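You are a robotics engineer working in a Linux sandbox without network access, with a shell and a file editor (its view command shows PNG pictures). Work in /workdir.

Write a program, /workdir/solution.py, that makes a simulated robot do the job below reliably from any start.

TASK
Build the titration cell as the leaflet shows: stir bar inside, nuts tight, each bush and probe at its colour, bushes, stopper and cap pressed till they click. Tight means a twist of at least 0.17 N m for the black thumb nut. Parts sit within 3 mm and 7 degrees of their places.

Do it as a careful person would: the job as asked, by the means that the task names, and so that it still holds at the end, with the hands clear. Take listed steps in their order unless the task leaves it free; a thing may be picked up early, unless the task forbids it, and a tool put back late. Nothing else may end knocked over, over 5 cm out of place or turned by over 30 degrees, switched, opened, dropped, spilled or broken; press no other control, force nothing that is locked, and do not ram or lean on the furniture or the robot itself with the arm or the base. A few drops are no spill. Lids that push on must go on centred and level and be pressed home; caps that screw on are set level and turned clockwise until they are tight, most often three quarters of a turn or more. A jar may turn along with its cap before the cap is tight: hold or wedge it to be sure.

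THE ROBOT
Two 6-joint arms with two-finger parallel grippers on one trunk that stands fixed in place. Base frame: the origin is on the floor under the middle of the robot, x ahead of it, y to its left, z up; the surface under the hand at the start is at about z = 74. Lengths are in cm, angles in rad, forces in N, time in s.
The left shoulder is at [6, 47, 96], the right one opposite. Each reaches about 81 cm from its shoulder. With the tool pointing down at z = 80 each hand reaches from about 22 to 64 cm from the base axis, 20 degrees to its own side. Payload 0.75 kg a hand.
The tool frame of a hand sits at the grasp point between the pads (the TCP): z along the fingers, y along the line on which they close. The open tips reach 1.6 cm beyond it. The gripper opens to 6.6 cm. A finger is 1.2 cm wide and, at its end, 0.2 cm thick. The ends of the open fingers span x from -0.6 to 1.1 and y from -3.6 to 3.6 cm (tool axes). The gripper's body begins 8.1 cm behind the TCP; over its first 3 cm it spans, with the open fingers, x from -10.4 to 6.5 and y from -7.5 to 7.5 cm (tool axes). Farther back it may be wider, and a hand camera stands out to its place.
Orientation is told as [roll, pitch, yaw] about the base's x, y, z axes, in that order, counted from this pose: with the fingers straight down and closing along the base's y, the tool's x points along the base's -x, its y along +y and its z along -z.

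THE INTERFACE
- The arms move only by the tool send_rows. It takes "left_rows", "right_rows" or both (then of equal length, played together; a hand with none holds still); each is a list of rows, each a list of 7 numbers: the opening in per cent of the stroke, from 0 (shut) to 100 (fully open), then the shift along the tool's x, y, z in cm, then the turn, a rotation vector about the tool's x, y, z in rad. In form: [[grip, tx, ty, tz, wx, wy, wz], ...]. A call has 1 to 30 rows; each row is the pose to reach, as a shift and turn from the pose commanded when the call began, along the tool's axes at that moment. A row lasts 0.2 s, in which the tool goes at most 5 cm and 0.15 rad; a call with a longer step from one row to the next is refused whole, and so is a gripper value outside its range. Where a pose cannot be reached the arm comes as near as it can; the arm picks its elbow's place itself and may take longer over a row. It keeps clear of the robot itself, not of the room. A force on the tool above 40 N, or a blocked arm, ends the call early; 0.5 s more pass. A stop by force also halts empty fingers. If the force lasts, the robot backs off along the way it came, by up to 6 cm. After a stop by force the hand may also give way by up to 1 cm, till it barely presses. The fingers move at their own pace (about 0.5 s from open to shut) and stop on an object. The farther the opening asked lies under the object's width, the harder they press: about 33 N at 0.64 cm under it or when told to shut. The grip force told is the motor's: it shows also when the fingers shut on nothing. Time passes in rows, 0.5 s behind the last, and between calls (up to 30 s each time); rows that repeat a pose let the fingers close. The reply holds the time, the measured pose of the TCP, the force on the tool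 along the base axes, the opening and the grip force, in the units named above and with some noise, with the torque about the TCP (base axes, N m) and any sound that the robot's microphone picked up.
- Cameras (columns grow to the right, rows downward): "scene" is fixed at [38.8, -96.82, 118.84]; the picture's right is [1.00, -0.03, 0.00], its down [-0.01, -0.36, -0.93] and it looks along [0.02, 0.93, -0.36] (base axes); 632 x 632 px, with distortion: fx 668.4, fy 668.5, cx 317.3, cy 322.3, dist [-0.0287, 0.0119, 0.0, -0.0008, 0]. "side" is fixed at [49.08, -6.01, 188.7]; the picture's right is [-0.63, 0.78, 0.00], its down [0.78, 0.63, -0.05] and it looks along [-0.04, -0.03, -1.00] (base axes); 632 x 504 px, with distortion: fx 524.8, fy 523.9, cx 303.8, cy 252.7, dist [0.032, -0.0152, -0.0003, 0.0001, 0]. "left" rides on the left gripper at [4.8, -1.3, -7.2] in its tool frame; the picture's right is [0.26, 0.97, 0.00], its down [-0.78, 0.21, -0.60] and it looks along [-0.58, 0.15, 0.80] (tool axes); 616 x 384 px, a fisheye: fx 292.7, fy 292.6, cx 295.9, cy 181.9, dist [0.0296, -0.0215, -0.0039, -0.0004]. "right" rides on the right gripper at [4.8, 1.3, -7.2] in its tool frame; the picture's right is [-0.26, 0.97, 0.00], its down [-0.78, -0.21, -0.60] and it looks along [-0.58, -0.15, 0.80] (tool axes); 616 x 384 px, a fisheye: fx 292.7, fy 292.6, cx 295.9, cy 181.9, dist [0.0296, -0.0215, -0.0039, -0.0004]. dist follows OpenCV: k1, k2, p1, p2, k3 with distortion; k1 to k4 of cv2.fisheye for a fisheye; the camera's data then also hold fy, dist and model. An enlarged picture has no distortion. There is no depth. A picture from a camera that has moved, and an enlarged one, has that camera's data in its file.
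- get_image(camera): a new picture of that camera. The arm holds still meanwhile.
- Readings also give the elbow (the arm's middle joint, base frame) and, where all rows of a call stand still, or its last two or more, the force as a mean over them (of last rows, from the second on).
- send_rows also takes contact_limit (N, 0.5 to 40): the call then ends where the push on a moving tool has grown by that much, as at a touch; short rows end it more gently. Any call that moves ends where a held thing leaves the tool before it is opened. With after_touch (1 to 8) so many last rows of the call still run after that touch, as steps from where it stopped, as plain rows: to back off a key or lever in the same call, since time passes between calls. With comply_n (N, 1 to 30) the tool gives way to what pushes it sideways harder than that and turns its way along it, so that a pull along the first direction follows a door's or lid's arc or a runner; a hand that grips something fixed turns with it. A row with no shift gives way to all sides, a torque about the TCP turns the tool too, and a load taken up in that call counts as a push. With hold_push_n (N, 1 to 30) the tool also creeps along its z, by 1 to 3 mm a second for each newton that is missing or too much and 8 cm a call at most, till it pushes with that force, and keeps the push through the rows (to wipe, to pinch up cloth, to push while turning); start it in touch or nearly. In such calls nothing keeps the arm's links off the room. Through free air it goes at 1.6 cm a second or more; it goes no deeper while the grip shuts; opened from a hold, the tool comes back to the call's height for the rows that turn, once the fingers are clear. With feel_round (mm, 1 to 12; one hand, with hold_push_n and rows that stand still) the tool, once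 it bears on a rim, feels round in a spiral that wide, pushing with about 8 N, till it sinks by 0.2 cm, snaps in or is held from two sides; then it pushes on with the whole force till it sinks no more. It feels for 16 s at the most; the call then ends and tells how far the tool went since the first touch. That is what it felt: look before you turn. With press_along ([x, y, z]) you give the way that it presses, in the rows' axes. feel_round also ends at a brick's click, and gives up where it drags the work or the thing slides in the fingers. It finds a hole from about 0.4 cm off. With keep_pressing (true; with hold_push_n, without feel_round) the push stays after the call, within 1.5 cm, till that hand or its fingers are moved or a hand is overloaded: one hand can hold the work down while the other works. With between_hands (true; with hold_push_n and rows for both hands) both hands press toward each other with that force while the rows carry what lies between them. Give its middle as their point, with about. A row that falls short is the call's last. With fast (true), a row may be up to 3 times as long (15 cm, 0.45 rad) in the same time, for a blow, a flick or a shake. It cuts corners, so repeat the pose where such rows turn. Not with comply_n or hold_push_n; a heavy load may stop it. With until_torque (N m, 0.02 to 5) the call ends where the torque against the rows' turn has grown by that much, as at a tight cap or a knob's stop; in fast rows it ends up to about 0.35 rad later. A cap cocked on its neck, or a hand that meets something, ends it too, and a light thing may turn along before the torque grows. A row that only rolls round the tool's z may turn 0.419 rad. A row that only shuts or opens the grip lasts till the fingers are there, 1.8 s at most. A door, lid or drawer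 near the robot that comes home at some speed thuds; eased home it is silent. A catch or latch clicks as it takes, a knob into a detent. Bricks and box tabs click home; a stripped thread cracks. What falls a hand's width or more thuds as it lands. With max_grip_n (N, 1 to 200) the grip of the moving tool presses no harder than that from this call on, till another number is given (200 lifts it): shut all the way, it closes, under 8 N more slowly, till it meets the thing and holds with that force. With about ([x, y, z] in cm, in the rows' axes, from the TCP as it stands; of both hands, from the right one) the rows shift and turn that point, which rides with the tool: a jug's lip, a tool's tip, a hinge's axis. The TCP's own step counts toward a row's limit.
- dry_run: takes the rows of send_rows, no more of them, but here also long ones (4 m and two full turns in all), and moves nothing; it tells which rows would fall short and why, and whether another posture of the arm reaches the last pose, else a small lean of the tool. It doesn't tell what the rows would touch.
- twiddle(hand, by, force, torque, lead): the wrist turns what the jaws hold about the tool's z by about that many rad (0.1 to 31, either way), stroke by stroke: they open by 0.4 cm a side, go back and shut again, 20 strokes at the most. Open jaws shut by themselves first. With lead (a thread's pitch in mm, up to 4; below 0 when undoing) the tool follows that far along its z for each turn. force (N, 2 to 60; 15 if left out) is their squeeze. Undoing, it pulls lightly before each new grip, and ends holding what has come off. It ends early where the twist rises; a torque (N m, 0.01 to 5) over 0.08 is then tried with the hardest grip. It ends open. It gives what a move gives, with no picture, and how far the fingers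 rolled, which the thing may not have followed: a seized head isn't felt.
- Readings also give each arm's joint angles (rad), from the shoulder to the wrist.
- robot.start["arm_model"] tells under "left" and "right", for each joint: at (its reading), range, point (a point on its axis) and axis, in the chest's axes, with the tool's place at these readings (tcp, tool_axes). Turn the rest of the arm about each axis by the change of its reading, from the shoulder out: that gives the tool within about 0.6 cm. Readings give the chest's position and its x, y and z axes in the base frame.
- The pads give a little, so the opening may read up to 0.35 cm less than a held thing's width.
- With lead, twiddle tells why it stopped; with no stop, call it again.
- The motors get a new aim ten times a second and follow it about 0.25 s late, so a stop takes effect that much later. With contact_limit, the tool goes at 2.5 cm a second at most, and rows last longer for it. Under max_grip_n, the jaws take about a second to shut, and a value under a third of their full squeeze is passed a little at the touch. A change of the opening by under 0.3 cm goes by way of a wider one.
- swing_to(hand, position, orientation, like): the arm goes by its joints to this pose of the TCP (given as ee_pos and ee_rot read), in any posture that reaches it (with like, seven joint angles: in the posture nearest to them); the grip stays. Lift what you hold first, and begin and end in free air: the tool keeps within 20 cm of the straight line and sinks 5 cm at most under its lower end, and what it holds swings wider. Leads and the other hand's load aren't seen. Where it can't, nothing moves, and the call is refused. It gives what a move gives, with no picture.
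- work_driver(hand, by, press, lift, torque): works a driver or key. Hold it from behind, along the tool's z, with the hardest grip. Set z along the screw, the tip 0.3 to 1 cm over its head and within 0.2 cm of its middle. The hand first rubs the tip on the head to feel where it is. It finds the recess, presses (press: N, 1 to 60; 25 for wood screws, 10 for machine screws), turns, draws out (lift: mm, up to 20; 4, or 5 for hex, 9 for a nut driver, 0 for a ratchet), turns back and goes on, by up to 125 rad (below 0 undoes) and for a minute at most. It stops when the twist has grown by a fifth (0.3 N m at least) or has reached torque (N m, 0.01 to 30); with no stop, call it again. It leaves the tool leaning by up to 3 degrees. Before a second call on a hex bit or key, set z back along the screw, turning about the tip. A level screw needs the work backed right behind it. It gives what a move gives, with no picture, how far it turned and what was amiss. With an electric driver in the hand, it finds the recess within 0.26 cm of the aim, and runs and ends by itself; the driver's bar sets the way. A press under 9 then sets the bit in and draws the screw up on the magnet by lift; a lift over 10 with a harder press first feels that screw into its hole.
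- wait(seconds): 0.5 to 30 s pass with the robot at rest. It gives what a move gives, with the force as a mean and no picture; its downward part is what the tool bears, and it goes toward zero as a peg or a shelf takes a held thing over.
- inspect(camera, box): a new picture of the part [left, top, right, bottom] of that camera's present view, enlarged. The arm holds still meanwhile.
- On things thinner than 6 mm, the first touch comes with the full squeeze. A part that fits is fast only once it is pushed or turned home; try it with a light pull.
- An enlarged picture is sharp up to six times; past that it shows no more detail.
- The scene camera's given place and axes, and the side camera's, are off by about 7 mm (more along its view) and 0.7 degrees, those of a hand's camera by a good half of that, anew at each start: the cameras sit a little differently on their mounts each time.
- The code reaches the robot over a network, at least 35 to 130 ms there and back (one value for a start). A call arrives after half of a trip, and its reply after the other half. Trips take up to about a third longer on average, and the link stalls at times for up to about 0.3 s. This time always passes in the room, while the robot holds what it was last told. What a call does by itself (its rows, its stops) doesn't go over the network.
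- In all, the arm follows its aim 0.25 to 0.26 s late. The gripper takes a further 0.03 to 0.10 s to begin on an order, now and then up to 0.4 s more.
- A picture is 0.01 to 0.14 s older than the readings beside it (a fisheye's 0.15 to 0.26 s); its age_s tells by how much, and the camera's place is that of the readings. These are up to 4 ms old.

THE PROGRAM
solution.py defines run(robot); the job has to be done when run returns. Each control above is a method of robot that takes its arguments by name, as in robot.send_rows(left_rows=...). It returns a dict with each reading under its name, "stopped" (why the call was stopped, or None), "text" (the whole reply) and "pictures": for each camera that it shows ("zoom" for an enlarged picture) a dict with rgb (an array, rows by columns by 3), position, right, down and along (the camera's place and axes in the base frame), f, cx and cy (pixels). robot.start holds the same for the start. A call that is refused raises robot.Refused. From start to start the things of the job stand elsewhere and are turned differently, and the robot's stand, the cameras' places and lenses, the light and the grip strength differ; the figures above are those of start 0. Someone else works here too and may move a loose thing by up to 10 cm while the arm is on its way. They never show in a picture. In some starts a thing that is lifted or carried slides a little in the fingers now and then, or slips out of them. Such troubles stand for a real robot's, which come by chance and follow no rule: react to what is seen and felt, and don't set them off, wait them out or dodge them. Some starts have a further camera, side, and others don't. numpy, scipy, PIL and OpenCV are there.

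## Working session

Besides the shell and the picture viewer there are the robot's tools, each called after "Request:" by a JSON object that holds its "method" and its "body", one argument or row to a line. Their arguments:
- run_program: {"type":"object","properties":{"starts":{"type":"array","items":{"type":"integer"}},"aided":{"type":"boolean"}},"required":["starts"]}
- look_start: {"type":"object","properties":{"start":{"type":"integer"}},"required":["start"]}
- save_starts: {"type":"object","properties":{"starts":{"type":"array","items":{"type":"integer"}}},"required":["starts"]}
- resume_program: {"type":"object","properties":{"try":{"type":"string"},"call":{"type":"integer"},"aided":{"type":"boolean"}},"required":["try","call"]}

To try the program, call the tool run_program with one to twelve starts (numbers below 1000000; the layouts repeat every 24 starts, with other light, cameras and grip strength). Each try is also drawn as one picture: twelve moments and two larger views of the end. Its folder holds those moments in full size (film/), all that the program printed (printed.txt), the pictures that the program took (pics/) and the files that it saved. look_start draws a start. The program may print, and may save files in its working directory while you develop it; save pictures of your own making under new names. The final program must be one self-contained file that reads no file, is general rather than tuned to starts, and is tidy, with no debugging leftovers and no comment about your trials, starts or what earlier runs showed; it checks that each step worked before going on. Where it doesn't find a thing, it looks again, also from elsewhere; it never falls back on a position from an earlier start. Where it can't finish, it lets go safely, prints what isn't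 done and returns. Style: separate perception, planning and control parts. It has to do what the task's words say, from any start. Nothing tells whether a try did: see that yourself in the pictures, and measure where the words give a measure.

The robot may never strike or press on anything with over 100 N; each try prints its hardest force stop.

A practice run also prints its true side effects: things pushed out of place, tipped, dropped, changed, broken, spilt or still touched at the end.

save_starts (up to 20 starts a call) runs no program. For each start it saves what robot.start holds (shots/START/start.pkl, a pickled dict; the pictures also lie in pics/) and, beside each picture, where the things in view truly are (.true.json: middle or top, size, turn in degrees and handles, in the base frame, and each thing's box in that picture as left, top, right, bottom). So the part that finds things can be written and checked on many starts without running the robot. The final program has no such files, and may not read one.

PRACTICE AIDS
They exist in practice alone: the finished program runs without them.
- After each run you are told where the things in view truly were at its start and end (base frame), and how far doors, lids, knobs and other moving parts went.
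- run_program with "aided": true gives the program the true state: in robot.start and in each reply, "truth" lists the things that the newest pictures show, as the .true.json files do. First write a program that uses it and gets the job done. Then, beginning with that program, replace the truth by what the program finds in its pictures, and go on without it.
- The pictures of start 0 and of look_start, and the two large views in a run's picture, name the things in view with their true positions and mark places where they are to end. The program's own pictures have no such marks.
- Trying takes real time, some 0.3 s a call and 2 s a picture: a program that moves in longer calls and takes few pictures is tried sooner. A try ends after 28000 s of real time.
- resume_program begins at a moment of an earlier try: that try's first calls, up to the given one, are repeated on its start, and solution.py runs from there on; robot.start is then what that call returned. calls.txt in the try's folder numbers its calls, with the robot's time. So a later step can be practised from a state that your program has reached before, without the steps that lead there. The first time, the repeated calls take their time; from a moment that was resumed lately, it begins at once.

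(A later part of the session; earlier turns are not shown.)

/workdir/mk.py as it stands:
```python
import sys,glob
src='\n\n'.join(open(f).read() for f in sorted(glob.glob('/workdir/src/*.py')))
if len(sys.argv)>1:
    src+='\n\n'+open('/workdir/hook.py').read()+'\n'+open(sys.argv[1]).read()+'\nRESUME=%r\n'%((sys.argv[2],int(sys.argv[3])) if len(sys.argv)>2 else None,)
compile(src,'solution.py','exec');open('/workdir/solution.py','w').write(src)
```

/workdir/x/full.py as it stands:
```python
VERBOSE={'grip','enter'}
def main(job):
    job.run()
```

```bash
cd /workdir; cp -r src bak/src_c12a; python3 mk.py x/full.py; cat src/h_job.py
```

```text
# ======================================================================================
# The job
# ======================================================================================

ATTEMPTS = 10
MOVES = 12                  # how many carries and looks one attempt at a part may take
STANDOFF = 2.5              # how far the fingers rise off a part that they have fitted
SEARCH_RADIUS = 0.12        # how far round its aim a part is tried that keeps missing its seat
# Forces in N, downward and outward. A firm press through a probe can pop its bush; light ones
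# click it in again.
TOUCH = (0.5, 0)
LIGHT_PRESSES = [TOUCH, (3, 0), (0.5, -2), (3, 0), (0.5, 2), (3, 0)]
FIRM_PRESSES = [TOUCH, (3, 0), (6, 0), *LIGHT_PRESSES, (10, 0), *LIGHT_PRESSES]
FURTHER_ROUNDS = [LIGHT_PRESSES, FIRM_PRESSES] * 2 + [LIGHT_PRESSES] * 4
LIGHT_GRIP, FIRM_GRIP = 6.0, 28.0       # N; the fingers slip on a nut before its thread strips
TIGHT, AMPLY_TIGHT = 0.21, 0.28         # N m, with room for the error of the reading
FIRM_STROKES = 9
NEARLY_DOWN = 0.04
TURNING_PLAY = 1.0


class Job:
    """Builds the cell, part by part."""

    def __init__(self, robot):
        self.link = Link(robot)
        self.arms = self.link.arms
        self.world = World()
        self.sight = Sight(self.link, self.arms, self.world)
        self.planner = Planner(self.arms, self.world)
        self.latches_due = 0    # the count of latches once the part at hand is fast
        self.undone = {part.name: "is not in place" for part in self.world.parts}

    def run(self):
        try:
            self.persist(self.explore)
            self.assemble()
        except Trouble as trouble:
            print(f"Giving up: {trouble}")
        self.withdraw()
        for name, fault in self.undone.items():
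            print(f"Not done: the {name} {fault}")

    def assemble(self):
        for step in self.world.steps:
            parts = self.planner.in_order(step)
            for part in parts:
                self.install(part)
            if parts[0].kind is NUT:
                self.clamp(*parts)

    def install(self, part):
        self.latches_due = self.link.latches + part.kind.clicks
        self.persist(self.fit, part)
        if part.kind is NUT:
            self.undone[part.name] = "is not tight"
        elif self.link.latches < self.latches_due:
            self.undone[part.name] = "was not heard to click"
        else:
            del self.undone[part.name]
        debug("snap", self, part.name)

    def persist(self, action, *arguments):
        """Does an action, and takes it up again from where things stand after each trouble."""
        patience = ATTEMPTS
        while True:
            try:
                return action(*arguments)
            except Trouble as trouble:
                debug("say", "TROUBLE", trouble)
                self.take_stock()
                patience -= ATTEMPTS / 2 if isinstance(trouble, Loss) else 1
                if patience <= 0:
                    raise

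    def take_stock(self):
        """Lets things come to rest, and notes what the hands have lost."""
        self.link("wait", seconds=1.5)
        for arm in self.arms:
            if arm.load and not arm.holds(arm.load):
                arm.load.lose(arm.tool(PAD))
                arm.load = None
            elif not arm.load and arm.opening == 0.0:
                arm.open_to(arm.width + RELEASE_PLAY)

    def withdraw(self):
        """Puts back what a hand still holds, and takes both hands clear."""
        for arm in self.arms:
            try:
                if arm.load:
                    self.set_down(arm, arm.load.leg.start.pose, arm.load.leg.start.rise)
                if self.world.cell.pose:
                    self.stand_by(arm)
            except Trouble as trouble:
                print(f"The {arm.side} hand is not clear: {trouble}")

    # Getting about

    def cross(self, arm, goal):
        """Takes an arm, over all that stands in its way, to a posture; False if it finds no way."""
        for rise, over in self.planner.swings(arm, goal):
            if np.abs(rise - arm.q).max() > 0.01:
                arm.track(arm.linkage.straight_way(arm.q, rise))
            if arm.swing(over):
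                arm.track(arm.linkage.straight_way(arm.q, goal))
                return True
        return False

    def travel(self, arm, goal):
        """Takes an arm to a posture in free air; if need be, the other one makes way."""
        if not (self.cross(arm, goal)
                or self.cross(arm.other, self.planner.aside(arm.other)) and self.cross(arm, goal)):
            raise Trouble(f"the {arm.side} arm finds no way")

    def is_watching(self, arm):
        return np.linalg.norm(arm.tool.p - arm.linkage.tool(self.planner.watching(arm)).p) < 2.0

    def stand_by(self, arm):
        if not self.is_watching(arm):
            self.travel(arm, self.planner.watching(arm))

    def reach(self, arm, tool):
        """Takes an arm to a tool pose, once the other one looks on."""
        self.stand_by(arm.other)
        twist = np.abs(arm.tool.twist_to(tool))
        if arm.is_adrift or max(twist[:2]) > 1.5 or max(twist[3:]) > 0.2:
            self.travel(arm, arm.linkage.solve(tool.p, tool.R))
        elif twist[2] > 1.0:
            arm.glide(arm.tool.raised(tool.p[2] - arm.tool.p[2]))

    # Looking

    def look_from(self, arm, postures):
        views = []
        for posture in postures:
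            self.travel(arm, posture)
            if arm.opening < STROKE:
                arm.open_to(STROKE)
            views.append(self.sight.take(arm))
        return views

    def explore(self):
        """Finds the cell, calibrates both arms on it, and finds the parts."""
        self.find_cell()
        views = []
        for arm in self.arms:
            self.stand_by(arm.other)
            own = self.look_from(arm, self.planner.tour(arm))
            self.sight.calibration.learn(arm, own)
            if self.sight.calibration.count(arm) < 3:
                raise Trouble(f"the {arm.side} hand's camera does not show the cell")
            views += own
        debug("explored", self, views)
        self.sight.survey([placed(view) for view in views])
        debug("snap", self, "survey")
        for part in self.world.parts:
            if part.pose is None:
                self.find(part)

    def find_cell(self):
        if self.sight.find_cell(self.sight.take_scene(), 0.012):
            return
        for arm in self.arms:
            if self.sight.find_cell(self.look_from(arm, [self.planner.overview(arm)])[0], 0.05):
                return
        raise Loss("the cell is nowhere to be seen")

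    def find(self, part):
        """Looks for a part near where it last was, and then all over the table."""
        found = []
        for place in self.planner.haunts(part):
            arm = min(self.arms, key=lambda arm: flat_distance(arm.linkage.shoulder, place))
            self.stand_by(arm.other)
            views = self.look_from(arm, self.planner.round_trip(arm, place))
            debug("finding", self, part, views, place)
            if part.host.pose and flat_distance(place, part.home.p) < 4.0:
                part.pose = self.sight.in_seat(part, views)
                if part.pose:
                    return
            found += self.sight.around(part, views, place)
            if any(match.likelihood > CONVINCING for match in found):
                break
        part.pose = likeliest(found)
        if part.pose is None:
            raise Loss(f"the {part.name} is nowhere to be seen")

    def gauge(self, arm, part):
        if not self.is_watching(arm.other):
            self.cross(arm.other, self.planner.watching(arm.other))
        if not self.sight.gauge(arm, part):
            if arm.load is not part:
                part.lose(part.middle)
            raise Trouble(f"the {part.name} does not show at its seat")

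    # Carrying

    def fit(self, part):
        """Brings a part to its own place, by way of other places if it has to."""
        for _ in range(MOVES):
            if any(arm.load for arm in self.arms):
                self.deliver(part.leg)
            elif part.pose is None:
                self.find(part)
            elif not part.is_started:
                self.pick(part)
            elif part.kind is BAR or self.secure(part.leg):
                part.fitted = True
                return
        raise Trouble(f"the {part.name} gets no nearer to its place")

    def pick(self, part):
        leg = self.approach(part)
        if np.linalg.norm(leg.start.pose.twist_to(part.pose)[3:]) > 0.15:
            leg = self.approach(part)
        part.tried.append(leg.pick)
        self.grasp(leg.arm, part, leg.hold)
        part.tried.pop()
        leg.arm.glide(leg.arm.tool.raised(leg.start.rise))

    def approach(self, part):
        """Plans a part's way, takes a hand over it and looks at it closely; gives the first leg."""
        legs = self.planner.route(part)
        if not legs:
            part.doubt()
            raise Trouble(f"there is no way to bring the {part.name} to its place")
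        leg = part.leg = legs[0]
        debug("say", "leg", part.name, [(l.arm.side, round(np.degrees(np.pi - l.pick.tilt)), round(l.cost, 1)) for l in legs])
        self.reach(leg.arm, leg.pick.raised(HOVER))
        leg.arm.open_to(leg.opening)
        if not self.sight.spot(leg.arm, part):
            part.tried.append(leg.pick)
            part.doubt()
            raise Trouble(f"the {part.name} is not where it was")
        return leg

    def grasp(self, arm, part, hold):
        """Comes down on a part from over it, and takes it in a given hold."""
        tool = part.pose @ hold.inverse()
        arm.glide(tool.raised(max(arm.tool.p[2] - tool.p[2] - 1.0, 1.0)), tool)
        arm.settle(tool, PAD, spread((0.13, 0.13, 0.15), 0.03))
        arm.shut()
        debug("grip", arm.width, hold.twist_to(arm.tool.inverse() @ part.pose))
        if not arm.holds(part):
            part.doubt()
            raise Trouble(f"the fingers missed the {part.name}")
        hold = arm.tool.inverse() @ part.pose
        arm.load, arm.hold = part, hold.shifted(-hold(part.kind.mark) * [0, 1, 0])

    def release(self, arm, rise):
        """Lets go of the load without pulling at it, and rises."""
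        part = arm.load
        arm.press(arm.q, *TOUCH)
        part.pose, arm.load = arm.tool @ arm.hold, None
        arm.open_to(part.kind.width + RELEASE_PLAY)
        arm.glide(arm.tool.raised(rise))

    def set_down(self, arm, pose, rise, sink=0.2):
        part, tool = arm.load, pose @ arm.hold.inverse()
        self.reach(arm, tool.raised(rise))
        arm.glide(tool.raised(-sink), pace=1.0)
        self.release(arm, rise)
        part.pose = pose

    def deliver(self, leg):
        """Takes the load to the end of a leg, and lets go of it there."""
        arm, part = leg.arm, leg.arm.load
        if not leg.end.is_last:
            self.set_down(arm, leg.goal, leg.end.rise)
        elif part.kind is BAR:
            self.set_down(arm, leg.goal, leg.end.rise, sink=0.0)
            part.lose(part.home.p)
        else:
            self.reach(arm, (leg.goal @ arm.hold.inverse()).raised(leg.end.rise))
            self.gauge(arm, part)
            self.enter(arm)
            self.push_home(arm, FIRM_PRESSES)

    # Fitting

    def secure(self, leg):
        """Checks a part in its seat, and presses it anew till it is seen and heard to be home."""
        arm, part = leg.arm, leg.end.part
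        self.reach(arm, (part.pose @ leg.hold.inverse()).raised(STANDOFF))
        for presses in [*FURTHER_ROUNDS, None]:
            self.gauge(arm, part)
            debug("say", "  at", part.home_for(part.pose).twist_to(part.pose)[:5], part.is_down, self.link.latches - self.latches_due)
            if part.is_down and (self.link.latches >= self.latches_due or not presses):
                part.pose = part.pose if part.host is self.world.cell else part.home_for(part.pose)
                return True
            if not part.is_started:
                return False
            if presses:
                presses = presses if part.is_down else FIRM_PRESSES
                arm.open_to(part.kind.width + RELEASE_PLAY)
                self.grasp(arm, part, leg.hold)
                self.push_home(arm, presses)
        raise Trouble(f"the {part.name} does not go home")

    def enter(self, arm):
        """Starts the load into its seat; the shoulder alone takes it over the last of the way."""
        part, kind = arm.load, arm.load.kind
        if part.misses > 1:
            arm.hold = arm.hold @ Pose(rot_z(2.4 * part.misses) @ [SEARCH_RADIUS, 0, 0])
        tip = arm.hold.p
        mouth = arm.line_to(arm.over_seat(kind.entry), 9.0)[-1]
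        lift = np.eye(6)[1] / arm.linkage.jacobian(mouth, arm.linkage.tool(mouth)(tip))[2, 1]
        poise = arm.bias @ arm.linkage.tool(mouth + 0.4 * lift)
        arm.glide(poise)
        arm.settle(poise, tip, spread((0.06, 0.06, 0.25), (0.02, 0.02, 0.008 if kind is LID else 0.1)), 6)
        down = arm.q - lift * (arm.height - kind.entry + 0.2)
        arm.track([(arm.q + down) / 2, down])
        debug("enter", self, arm)
        for depth in (0.8, 1.4):
            arm.glide(arm.over_seat(kind.entry - depth), pace=0.3)
            debug("enter", self, arm)
            if arm.height < kind.entry - 0.35:
                return
        part.misses += 1
        raise Trouble(f"the {part.name} does not go into its seat")

    def push_home(self, arm, presses):
        """Takes the load down its seat in stages, presses it till it is home, and lets go."""
        part, kind = arm.load, arm.load.kind
        for height in np.arange(kind.thread + 0.1, arm.height - 0.3, 1.6)[::-1]:
            arm.glide(arm.over_seat(height), pace=0.5)
            debug("enter", self, arm)
            if arm.height > height + 1.0:
                arm.glide(arm.over_seat(arm.height), pace=0.5)
                self.gauge(arm, part)
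                if not part.is_started:
                    raise Trouble(f"the {part.name} has missed its seat")
                break
        else:
            seated = arm.line_to(arm.over_seat(kind.thread), 9.0)[-1]
            for force, outward in presses:
                arm.press(seated, force, outward)
                debug("enter", self, arm)
                if self.link.latches >= self.latches_due and (
                        kind.clicks or arm.height < kind.thread + 0.1 or force > 5):
                    break
        self.release(arm, STANDOFF)
        part.pose = part.home_for(part.pose).raised(np.clip(part.height_of(part.pose), 0.0, kind.entry - 0.2))

    # Screwing

    def clamp(self, first, second):
        """Tightens both nuts; the second is run down beforehand, so that the lid stays level."""
        self.persist(self.run_down, second, NEARLY_DOWN)
        for nut in (first, second):
            self.persist(self.tighten, nut)
            del self.undone[nut.name]
            debug("snap", self, nut.name)

    def tighten(self, nut):
        """Runs a nut down its thread, wrenches it tight and checks that it is down."""
        arm, tools = self.run_down(nut, -NEARLY_DOWN)
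        twist = self.wrench(arm, nut, tools[:len(tools) // 2 + 4][-8:])
        arm.glide(arm.tool.raised(STANDOFF))
        self.gauge(arm, nut)
        if twist < TIGHT or nut.height_of(nut.pose) > NUT.thread / 2:
            raise Trouble(f"the {nut.name} is not tight")
        nut.pose = nut.home

    def run_down(self, nut, end):
        """Turns a nut down to a height on its thread, with a light grip that slips once it is snug.

        Gives the arm that did it, and its tool poses of a stroke.
        """
        if not nut.fitted:
            self.fit(nut)
        arm, tools = self.planner.stroke(nut)
        self.reach(arm, tools[0].raised(STANDOFF + NUT.thread))
        arm.open_to(NUT.width + TURNING_PLAY)
        self.gauge(arm, nut)
        if not nut.is_down:
            nut.fitted = False
            raise Trouble(f"the {nut.name} is not on its thread")
        height, nut.pose = max(nut.height_of(nut.pose), 0.0), nut.home
        debug("say", "  height", round(height, 2))
        arm.glide(tools[0].raised(height + 0.8))
        arm.settle(tools[0].raised(height), PAD, spread(0.15, 0.03))
        heights = np.arange(height, end, -THREAD_PITCH * STROKE_STEP / (2 * np.pi))
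        for k in range(0, len(heights), len(tools) - 1):
            stroke = [tool.raised(max(heights[k], 0.0)) for tool in tools[:len(heights) - k + 1]]
            arm.settle(stroke[0], PAD, spread(0.3, 0.05))
            self.take_nut(arm, nut, LIGHT_GRIP)
            arm.glide(*stroke[1:])
            arm.open_to(NUT.width + TURNING_PLAY)
            arm.glide(*stroke[-2::-1])
        return arm, tools

    def wrench(self, arm, nut, tools):
        """Turns a snug nut on in small steps; gives the twist that at least three of them have met.

        What the joints' friction shows as twist is first read in the same steps with open fingers.
        """
        def twist_at(tool):
            arm.glide(tool)
            return arm.torque[2]

        (lead, start, *steps), twists = tools, [0.0] * 3
        arm.glide(lead, start)
        friction = np.maximum([twist_at(tool) for tool in steps], 0.0)
        debug("say", "  friction", arm.side, friction)
        for _ in range(FIRM_STROKES):
            arm.glide(lead, start)
            self.take_nut(arm, nut, FIRM_GRIP)
            for tool, idle in zip(steps, friction):
                debug("twist", self, arm, nut, idle, tool is steps[0])
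                twists = heapq.nlargest(3, [*twists, twist_at(tool) - idle])
                if min(twists) > AMPLY_TIGHT:
                    break
            debug("twist", self, arm, nut, idle, False)
            arm.open_to(NUT.width + TURNING_PLAY)
            if min(twists) > AMPLY_TIGHT:
                break
        return min(twists)

    def take_nut(self, arm, nut, grip):
        arm.shut(grip)
        if not arm.holds(nut):
            raise Trouble(f"the fingers missed the {nut.name}")


def run(robot):
    Job(robot).run()
```

```bash
cd /workdir; cat src/e_perception.py
```

```text
# ======================================================================================
# Perception: calibrating the arms, finding the things and gauging what is held
# ======================================================================================

# Shares of a thing's edges that must show, and likelihoods of a match.
CELL_SEEN, GAUGED, SEEN, SPOTTED, SURE, DOUBTLESS = 0.35, 0.5, 0.55, 0.66, 0.8, 0.9
LIKELY, CONVINCING = 0.45, 0.68
MAP_PITCH = 0.4
SHIFTS, TILTS = np.eye(6)[:3], np.eye(6)[2:5]
SLIDES = np.eye(6)[[0, 2, 4]]           # how a part can move between the pads, in tool axes
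SWIVELS = [0.0, 0.1, -0.1, 0.2, -0.2, 0.35, -0.35]
LID_PLAY = spread((0.1, 0.1, 0.01), (0.002, 0.002, 0.01))


class World:
    """The things on the table; a pose of None means that a thing has not been found."""

    def __init__(self):
        self.cell = Body("cell", CELL)
        self.steps = parts_list(self.cell)
        self.parts = [part for step in self.steps for part in step]
        self.fixtures = []
        self.ground = None      # a solid over that part of the table which is known to be there

    @property
    def bodies(self):
        return [body for body in (self.cell, *self.parts, *self.fixtures) if body.pose is not None]

    def clear(self):
        self.fixtures = []
        for part in self.parts:
            part.pose = None

    def is_free(self, point):
        return all(body.gaps(point[None], 1.0)[0] > 0.0 for body in self.bodies)

    def doubt(self, part, body, rest):
        """What speaks against a part being where a body is, in a way to rest."""
        point = body.middle
        sunk = rest != "racked" and any(body.gap_to(other, 1.0) < -0.3 for other in self.bodies)
        by_leaflet = point[0] > self.cell.pose.p[0] + LEAFLET + 1.5
        vain_looks = sum(flat_distance(point, mirage) < 2.0 for mirage in part.mirages)
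        way = 0.0 if part.last_seen is None else flat_distance(point, part.last_seen)
        return (0.4 * sunk + 0.2 * by_leaflet + 0.12 * vain_looks + 0.1 * (rest != part.kind.first_rest)
                + 0.004 * way)

    def covers(self, part):
        """What may hide a part at its seat; what reaches through the lid is too faint to go by."""
        vessel = [Body("vessel", VESSEL, self.cell.pose)] * (part.host is not self.cell)
        return [body for body in self.bodies if body is not part] + vessel

    @property
    def shelves(self):
        """The level faces over the table on which a part may come to lie: middle and half size."""
        cell = self.cell.pose
        return [(cell(UP * VESSEL_FLOOR), (VESSEL_RADIUS,) * 2), (cell(UP * PLATE_TOP), (6.5, 9.5)),
                *((part.pose(UP * LID_TOP), (9.0, 9.0)) for part in self.parts if part.kind is LID and part.pose),
                *((body.pose.p * [1, 1, 0] + UP * body.top, (body.shape.hull.radius,) * 2) for body in self.fixtures)]


class Calibration:
    """Learns how the joints and hand cameras truly sit, from pictures of the fingers and cell."""

    OFFSET_SPREAD = np.array([0.015, 0.015, 0.015, 0.04, 0.04, 0.04])
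    JOINT_NOISE = np.array([0.002, 0.002, 0.003, 0.006, 0.006, 0.006])
    MOUNT_SPREAD = spread(0.45, 0.006)
    CELL_FREEDOM = [0, 1, 5]

    def __init__(self, arms, cell):
        self.arms, self.cell = arms, cell
        self.samples = {}
        self.mounts = {arm: (arm.mount, np.diag(self.MOUNT_SPREAD) ** 2) for arm in arms}

    def fit_mount(self, arm, views):
        """Fits the open fingers to the median of the pictures, in which the background fades."""
        view = views[0].at(arm.told_mount)
        view.rgb = np.percentile([v.rgb for v in views], 60, axis=0).astype(np.uint8)
        view.blurs, view.rig, view.others = {}, [], []
        fingers = Body("fingers", finger_shape(STROKE), Pose())
        camera = Unknown(view, self.MOUNT_SPREAD)
        shifts = grid(*[span(1.2, 0.12)] * 3, [0], [0], [0])
        view.pose = view.pose.nudged(-best_move([view], [fingers], [], shifts, ORIGIN, 0.12)[0])
        fit([view], [fingers], [], [camera], 0.2)
        if support([view], [fingers], []) > SEEN:
            arm.mount = view.pose
            self.mounts[arm] = view.pose, 4 * camera.covariance

    def add(self, view, angle):
        """Locates a camera, which may be turned by an angle, by the cell in its picture."""
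        located = placed(view).at(view.pose)
        if not in_sight(located, [self.cell], [], 120):
            return
        aim_camera(located, [self.cell], [], angle)
        camera = Unknown(located, spread(2.0, 0.06))
        for reach in (1.0, 0.4):
            fit([located], [self.cell], [], [camera], reach)
        if support([located], [self.cell], [], 100) > SEEN:
            self.samples[view] = self.cell.pose.inverse() @ located.pose, 4 * camera.covariance
            self.solve()

    def solve(self):
        count = 12 * len(self.arms) + len(self.CELL_FREEDOM)
        for _ in range(4):
            blocks = [self.sample_rows(view, count) for view in self.samples]
            blocks += [self.prior_rows(arm, count) for arm in self.arms]
            blocks.append((0.1 * np.eye(count)[-3:], np.zeros(3)))
            step = np.linalg.lstsq(*(np.concatenate(column) for column in zip(*blocks)), rcond=None)[0]
            for arm, change in zip(self.arms, step[:-3].reshape(-1, 12)):
                arm.offsets, arm.mount = arm.offsets + change[:6], arm.mount.nudged(change[6:])
            self.cell.pose = self.cell.pose.nudged(np.eye(6)[:, self.CELL_FREEDOM] @ step[-3:])

    def sample_rows(self, view, count):
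        arm, (relative, covariance) = view.arm, self.samples[view]
        q = view.reading + arm.offsets
        expected, measured = arm.camera_at(view.reading), self.cell.pose @ relative
        jacobian = arm.linkage.jacobian(q, expected.p)
        rows, first = np.zeros((6, count)), 12 * self.arms.index(arm)
        rows[:, first:first + 12] = np.c_[jacobian, np.kron(np.eye(2), arm.linkage.tool(q).R)]
        rows[:, -3:] = -lever(measured.p - self.cell.pose.p)[:, self.CELL_FREEDOM]
        root = whitener(covariance + (jacobian * self.JOINT_NOISE ** 2) @ jacobian.T)
        miss = root @ expected.twist_to(measured)
        root = root / np.sqrt(1 + miss @ miss / 25)
        return root @ rows, root @ expected.twist_to(measured)

    def prior_rows(self, arm, count):
        mount, covariance = self.mounts[arm]
        root = np.diag(np.r_[1 / self.OFFSET_SPREAD, np.zeros(6)])
        root[6:, 6:] = whitener(covariance)
        rows = np.eye(count)[12 * self.arms.index(arm):][:12]
        return root @ rows, root @ np.r_[-arm.offsets, arm.mount.twist_to(mount)]

    def learn(self, arm, views):
        self.fit_mount(arm, views)
        for view in views * 2:
            if view not in self.samples:
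                self.add(view, 0.04 if self.count(arm) > 1 else 0.13)

    def count(self, arm):
        return sum(view.arm is arm for view in self.samples)


def placed(view):
    """Puts a hand camera's view, and the fingers in it, where the calibration now has them."""
    view.pose = view.arm.camera_at(view.reading)
    view.rig = [fingers.at(view.arm.mount.inverse()) for fingers in view.rig]
    return view


def whitener(covariance):
    return np.linalg.inv(np.linalg.cholesky(covariance))


class ColourMap:
    """A level sheet at a height over a face: at each point, the share of the views that see a colour."""

    def __init__(self, views, covers, middle, half, height):
        self.axes, self.floor = [middle[k] + span(half[k], MAP_PITCH) for k in (0, 1)], middle[2]
        size = [len(axis) for axis in self.axes]
        points = at_height(grid(*self.axes), self.floor + height)
        seen, votes = np.zeros(len(points)), {}
        for view in views:
            weight = np.minimum(view.scale(points), 12.0) ** 2 * view.shows(points, covers)
            columns, rows = view.project(points[weight > 0]).round().astype(int).T
            seen += weight
            for colour, mask in view.masks.items():
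                votes.setdefault(colour, np.zeros(len(points)))[weight > 0] += \
                    weight[weight > 0] * mask[rows, columns]
        self.shares = {colour: (vote / (seen + 15.0)).reshape(size) for colour, vote in votes.items()}

    def patches(self, colour, footprint, yaws):
        """Where, and how turned, patches of a colour with this outline lie: (merit, place, yaw)."""
        half = int(np.abs(footprint).max() * 1.42 / MAP_PITCH) + 4
        cells = grid(*[np.arange(-half, half + 1) * MAP_PITCH] * 2)
        planes = ConvexHull(footprint).equations
        merits = []
        for yaw in yaws:
            outside = (cells @ rot_z(yaw)[:2, :2] @ planes[:, :2].T + planes[:, 2]).max(1)
            inner, ring = outside < 0.05, np.abs(outside - 1.0) < 0.6
            kernel = (inner / inner.sum() - ring / ring.sum()).reshape(2 * half + 1, -1)
            merits.append(cv2.filter2D(self.shares[colour], -1, kernel))
        merit, turn = np.max(merits, 0), np.argmax(merits, 0)
        peaks = np.argwhere((merit >= cv2.dilate(merit, np.ones((9, 9)))) & (merit > 0.08))
        found = [(merit[i, j], np.array([self.axes[0][i], self.axes[1][j], self.floor]), yaws[turn[i, j]])
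                 for i, j in peaks]
        return sorted(found, key=lambda patch: -patch[0])


class Match:
    """A thing on a level face, fitted from the best of some poses to the nearest views that show it."""

    def __init__(self, thing, guesses, views, turn, covers):
        self.thing, self.body = thing, thing.at(guesses[0])
        self.covers = [cover for cover in covers if cover.name != thing.name]
        top = self.body.middle * [1, 1, 0] + UP * (self.body.top - 0.5)
        views = sorted(views, key=lambda view: -view.scale(top))
        views = (view.at(view.pose) for view in views if view.shows(top[None], self.covers)[0])
        self.views, self.share, self.likelihood = list(itertools.islice(views, 6)), 0.0, 0.0
        if self.views:
            self.refine(guesses, top, turn)

    def refine(self, guesses, top, turn):
        twists = grid(span(1.2, 0.2), span(1.2, 0.2), [0], [0], [0], {-turn, 0.0, turn})
        trials = []
        for guess in guesses:
            twist, score = best_move(self.views[:4], [self.thing.at(guess)], self.covers, twists, top, 0.2)
            trials.append((score, guess.turned(rot_exp(twist[3:]), top).shifted(twist[:3])))
        self.body.pose = max(trials, key=lambda trial: trial[0])[1]
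        unknowns = [Unknown(self.body, spread((1.0, 1.0, 1e-3), (1e-4, 1e-4, 2 * turn + 1e-4))),
                    *(Unknown(view, spread(0.1, 1e-4)) for view in self.views)]
        fit(self.views, [self.body], self.covers, unknowns, 0.3)
        self.share = support(self.views, [self.body], self.covers, 30)

    def weigh(self, odds):
        """Works out how likely a part is here: clear edges speak for it, colour beyond them against."""
        if self.share:
            edges = [Edges(view, self.body, self.covers) for view in self.views]
            clear = np.concatenate([each.hits() * each.weight for each in edges]).mean()
            spill = np.mean([each.spill(self.thing.kind.colour) for each in edges])
            self.likelihood = odds + clear - 0.7 * spill - 0.15 / len(edges)


class Sight:
    """Takes pictures and keeps the world up to date with them."""

    def __init__(self, link, arms, world):
        self.link, self.arms, self.world = link, arms, world
        self.calibration = Calibration(arms, world.cell)
        self.lenses = {arm: View(link.start["pictures"][arm.side]) for arm in arms}

    def take_scene(self):
        return View(self.link("get_image", camera="scene")["pictures"]["scene"])

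    def take(self, arm):
        return self.hand_view(arm, self.link("get_image", camera=arm.side)["pictures"][arm.side])

    def zoom(self, arm, point, radius):
        """An enlarged picture of what lies within a radius of a point."""
        lens = self.lenses[arm].at(arm.camera)
        half = np.clip(radius * lens.scale(point), 32, lens.size[1] / 2 - 1)
        middle = np.clip(lens.project(point), half, lens.size - 1 - half)
        box = [int(round(edge)) for edge in (*(middle - half), *(middle + half))]
        return self.hand_view(arm, self.link("inspect", camera=arm.side, box=box)["pictures"]["zoom"])

    def hand_view(self, arm, picture):
        view = View(picture)
        view.arm, view.reading, view.pose = arm, arm.reading, arm.camera
        view.rig = [arm.bodies()[0].at(arm.mount.inverse())]
        view.others = arm.other.bodies()
        return view

    def find_cell(self, view, tilt):
        """Locates the cell in a view that may be off by tilt; False if it does not show."""
        def guess(seen, pose, half):
            shifts = grid(span(half, 0.5), span(half, 0.5), [0], [0], [0], span(0.3, 0.15))
            twist, score = best_move([seen], [cell.at(pose)], [], shifts, pose.p, 0.5)
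            return score, pose.nudged(twist)

        def refine(pose, farther):
            line = cell.at(pose).middle - view.pose.p
            shift = unit(line * [1, 1, 0]) * farther
            seen = view.at(view.pose.turned(rot_between(line, line + shift), view.pose.p))
            body = cell.at(guess(seen, pose.shifted(shift), 1.5)[1])
            unknowns = [Unknown(body, spread((9.0, 9.0, 1e-3), (1e-4, 1e-4, 0.2))),
                        Unknown(seen, spread(0.7, tilt), prior=view.pose)]
            for reach in (1.0, 0.4):
                fit([seen], [body], [], unknowns, reach)
            return support([seen], [body], [], 150), body.pose

        cell = self.world.cell
        guesses = [guess(view, Pose([x, y, TABLE]), 4.0)
                   for x, y in grid(np.arange(34, 75, 8), np.arange(-28, 29, 8))]
        guesses.sort(key=lambda scored: -scored[0])
        share, pose = max((refine(pose, farther) for _, pose in guesses[:5] for farther in (-5, 0, 5)),
                          key=lambda scored: scored[0])
        debug("say", "cell", round(share, 2), pose.p)
        cell.pose = pose if share > CELL_SEEN else None
        return share > CELL_SEEN

    def candidates(self, part, rest, sheet):
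        """What may be a part in one of its ways to rest: (merit, poses, slack in yaw, covers)."""
        kind = part.kind
        resting = kind.rests[rest].shifted(-kind.rests[rest](kind.mark) * [1, 1, 0])
        height = {"racked": RACK_TOP + 0.7, "upright": 1.0}.get(rest, 0.6)
        corners = resting(kind.shape.hull.corners)[:, :2]
        if kind is LID:
            yaws, headings, slack = np.arange(36) * np.pi / 18, [0.0, np.pi], kind.spin_slack
        elif kind is BAR:
            yaws, headings, slack = np.arange(12) * np.pi / 12, [0.0], 0.2
        else:
            corners, yaws = circle(kind.width / 2, 12), [0.0]
            headings, slack = [0.0], kind.spin_slack
            if rest == "lying":
                headings, slack = np.arange(8) * np.pi / 4, 0.26
        for merit, at, yaw in sheet(height).patches(kind.colour, corners, yaws):
            poses = [Pose(at, rot_z(yaw + heading)) @ resting for heading in headings]
            if self.world.is_free(poses[0](kind.mark)):
                yield merit, poses, slack, [Body("socket", SOCKET, Pose(at))] * (rest == "racked")

    def matches(self, part, rests, views, sheet):
        """The places where a part is likely to be, resting in one of some ways."""
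        world, found, least = self.world, [], 0.0
        for rest in rests:
            for merit, guesses, slack, covers in itertools.islice(self.candidates(part, rest, sheet), 5):
                if merit > least:
                    match = Match(part, guesses, views, slack, world.bodies + covers)
                    match.weigh(0.3 * merit - world.doubt(part, match.body, rest))
                    found.append(match)
                    least = max(least, 0.4 * merit * (match.likelihood > CONVINCING))
        debug("matches", part, found)
        return [match for match in found if match.likelihood > LIKELY]

    def sheets(self, views, middle, half):
        """Gives, for a height, the colour map over a level face."""
        return lru_cache(lambda height: ColourMap(views, self.world.bodies, middle, half, height))

    def in_seat(self, part, views):
        """The pose of a part if it shows in its own place, else None."""
        if part.kind is BAR:
            return likeliest(self.matches(part, ["lying"], views, self.sheets(views, *self.world.shelves[0])))
        seated = [part.home.raised(height) for height in {0.0, part.kind.thread / 2, part.kind.thread}]
        match = Match(part, seated, views, 0.0, self.world.covers(part))
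        if match.share > SURE and flat_distance(match.body.pose.p, part.home.p) < 0.6:
            return part.home.raised(part.height_of(match.body.pose))
        return None

    def around(self, part, views, place):
        """The matches of a lost part on the table round a place, and on what stands there."""
        found = self.matches(part, part.kind.rests, views, self.sheets(views, place, (16.0, 16.0)))
        rests = [rest for rest in part.kind.rests if rest != "racked"]
        for middle, half in self.world.shelves:
            if flat_distance(middle, place) < 16.0:
                found += self.matches(part, rests, views, self.sheets(views, middle, half))
        return found

    def search(self, parts, views, sheet, apart=np.inf):
        """Puts parts, as they were laid out and at most so far apart, where they are likeliest together."""
        def agree(a, b):
            return 1.5 < flat_distance(a.middle, b.middle) < apart and a.gap_to(b, 1.0) > -0.2

        options = [[None, *self.matches(part, [part.kind.first_rest], views, sheet)] for part in parts]
        choices = [[match for match in choice if match] for choice in itertools.product(*options)]
        choices.sort(key=lambda choice: -sum(match.likelihood - LIKELY / 2 for match in choice))
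        for match in next(choice for choice in choices
                          if all(agree(a.body, b.body) for a, b in itertools.combinations(choice, 2))):
            match.thing.pose = match.body.pose

    def survey(self, views):
        """Finds the parts as they were laid out, and what else stands among them."""
        world = self.world
        world.clear()
        area = world.cell.pose.p + [-5.0, -3.0, 0.0], (21.0, 42.0)
        bar, lid, nuts, bushes, stopper, probes, cap = world.steps
        self.search(probes, views, self.sheets(views, *area), RACK_SPAN)
        racked = [probe.pose.p[:2] for probe in probes if probe.pose is not None]
        world.fixtures += [rack_around(racked)] if racked else []
        sheet = self.sheets(views, *area)
        blocks = [Match(Body("block", BLOCK), [Pose(at, rot_z(yaw))], views, 0.12, world.bodies) for _, at, yaw
                  in sheet(2.2).patches("white", rectangle(2.0, 2.0), np.arange(6) * np.pi / 12)[:4]]
        blocks.sort(key=lambda block: -block.share)
        world.fixtures += [block.body for block in blocks[:1] if block.share > SEEN]
        for parts in (lid, nuts, bushes + cap, stopper, bar):
            self.search(parts, views, sheet)
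        corners = np.vstack([body.pose(body.shape.hull.corners) for body in world.bodies])
        world.ground = slab(outline(corners[:, :2]), 0.0, 2 * TABLE)

    def spot(self, arm, part):
        """Locates a loose part from close by; False if it is no longer where it was."""
        view = self.zoom(arm, part.middle, part.shape.hull.radius + 2.0)
        turn = 0.1 if part.pose.tilt > 0.5 else part.kind.spin_slack
        match = Match(part, [part.pose], [view], turn, self.world.bodies)
        if match.share > SPOTTED:
            tilt = 0.015 if "racked" in part.kind.rests else 1e-4
            unknown = Unknown(match.body, spread((0.5, 0.5, 0.02), (tilt, tilt, turn + 1e-4)))
            fit([view], [match.body], match.covers, [unknown], 0.1)
            part.pose = match.body.pose
        debug("spot", part.name, match.share, [view], [part], match.covers)
        return match.share > SPOTTED

    def landmarks(self, part):
        """The things by which the cameras are located when a part is brought to its seat."""
        cell = self.world.cell
        fitted = [other for other in self.world.parts if other.fitted and other.kind is not BAR]
        return [body for body in [cell] * (part.host is cell) + fitted if body is not part]

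    def locate(self, view, landmarks, covers, slack):
        """Moves a view's pose to where the landmarks match; gives it as an unknown."""
        camera, found = Unknown(view, spread(0.2, 0.008)), []
        if not in_sight(view, landmarks, covers):
            return camera
        wide = slack * (0.35 + 0.025 * np.linalg.norm(landmarks[0].middle - view.pose.p))
        for sizes in ((), (0.2,), (wide, 0.2)):
            view.pose = camera.prior
            for size in sizes:
                shifts = grid(span(size, size / 9), span(size, size / 9), span(0.4, 0.4)) @ view.pose.R.T
                twist, _ = best_move([view], landmarks, covers, np.c_[shifts, 0 * shifts], ORIGIN, size / 9)
                view.pose = view.pose.nudged(-twist)
            fit([view], landmarks, covers, [camera], 0.15)
            found.append((support([view], landmarks, covers), view.pose))
            if found[-1][0] > DOUBTLESS:
                break
        view.pose = max(found, key=lambda match: match[0])[1]
        return camera

    def look_at_seat(self, arm, part, pose):
        """Enlarged pictures of a part at a pose over its seat, from its own arm and the other."""
        corners = np.vstack([pose(part.shape.hull.corners), part.home(part.shape.hull.corners[:1])])
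        middle = (corners.min(0) + corners.max(0)) / 2
        radius = max(4.5, np.linalg.norm(corners - middle, axis=1).max() + 1.5)
        return [self.zoom(eye, middle, radius) for eye in (arm, arm.other)]

    def gauge(self, arm, part, slack=1.0):
        """Measures where a part, held or not, and an arm are to the part's seat.

        slack widens the search. Returns False if the part or the seat fails to show.
        """
        held = arm.load is part
        body = part.at(arm.tool @ arm.hold if held else part.pose)
        own, _ = views = self.look_at_seat(arm, part, body.pose)
        debug("gauging", self, arm, part, views, slack)
        landmarks = self.landmarks(part)
        covers = [*self.world.covers(part), body]
        cameras = [self.locate(view, landmarks, covers, slack) for view in views]
        if slack > 1.0 and in_sight(own, landmarks, covers) and support(views[1:], landmarks, covers) < GAUGED:
            views, cameras = views[:1], cameras[:1]
        if held:
            tool = own.pose @ arm.mount.inverse()
            body.pose = trace(views, part, covers, held_guesses(views, part, covers, tool, arm.hold, slack))
            unknown = Unknown(body, spread(9.0, 1.0))
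            ties = [(cameras[0], unknown, own.pose.inverse() @ body.pose, spread(0.3, 0.06))]
        else:
            body.pose = trace(views, part, covers, free_guesses(views, part, covers, slack))
            unknown, ties = Unknown(body, spread(0.5, 0.05)), []
        afloat = [Unknown(lid, LID_PLAY) for lid in landmarks[1:] if lid.kind is LID]
        for reach in (0.3, 0.08):
            fit(views, [body, *landmarks], covers, [*cameras, unknown, *afloat], reach, ties)
        shares = [support(views, [body], covers), support(views, landmarks, covers),
                  *(support([v], landmarks, covers) for v in views if in_sight(v, landmarks, covers))]
        debug("gauge", part.name, shares, views, [body, *landmarks], covers)
        if min(shares) < GAUGED:
            return slack == 1.0 and self.gauge(arm, part, 2.0)
        for view in views:
            view.arm.bias = view.pose @ view.arm.camera_at(view.reading).inverse()
        part.pose = body.pose
        if held:
            arm.hold = arm.tool.inverse() @ body.pose
        return True


def likeliest(matches):
    """The pose of the best of some matches; None for none."""
    return max(matches, key=lambda match: match.likelihood).body.pose if matches else None


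def trace(views, part, covers, guesses):
    """The pose in which a part's edges match best, near one of some guesses."""
    found = []
    for guess in guesses:
        body = part.at(guess)
        for ways, size in ((SHIFTS, 0.25), (TILTS, 0.5), (SHIFTS, 0.15)):
            sweep(views, body, covers, ways, size, body.pose(part.kind.mark))
        fit(views, [body], covers, [Unknown(body, spread(0.3, 0.06))], 0.2)
        found.append((support(views, [body], covers), body.pose))
        if found[-1][0] > DOUBTLESS:
            break
    return max(found, key=lambda match: match[0])[1]


def free_guesses(views, part, covers, slack):
    """Rough poses of a part that has been let go of."""
    body = part.at(part.pose)
    yield body.pose
    sweep(views, body, covers, SHIFTS, 0.9 * slack, body.middle)
    yield body.pose


def held_guesses(views, part, covers, tool, hold, slack):
    """Rough poses of a part that may have slid and swivelled between the pads."""
    for swivel in SWIVELS:
        body = part.at(tool @ hold.turned(rot_y(swivel), PAD))
        for _ in range(2):
            sweep(views, body, covers, SLIDES @ np.kron(np.eye(2), tool.R.T), 0.9 * slack, tool(PAD))
        yield body.pose


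def rack_around(places):
    middle, size, degrees = cv2.minAreaRect(np.array(places, np.float32))
    shape = Shape(solids=[slab(rectangle(size[0] / 2 + 2.0, size[1] / 2 + 2.0), 0.0, RACK_TOP)])
    return Body("rack", shape, Pose([*middle, TABLE], rot_z(np.radians(degrees))))
```

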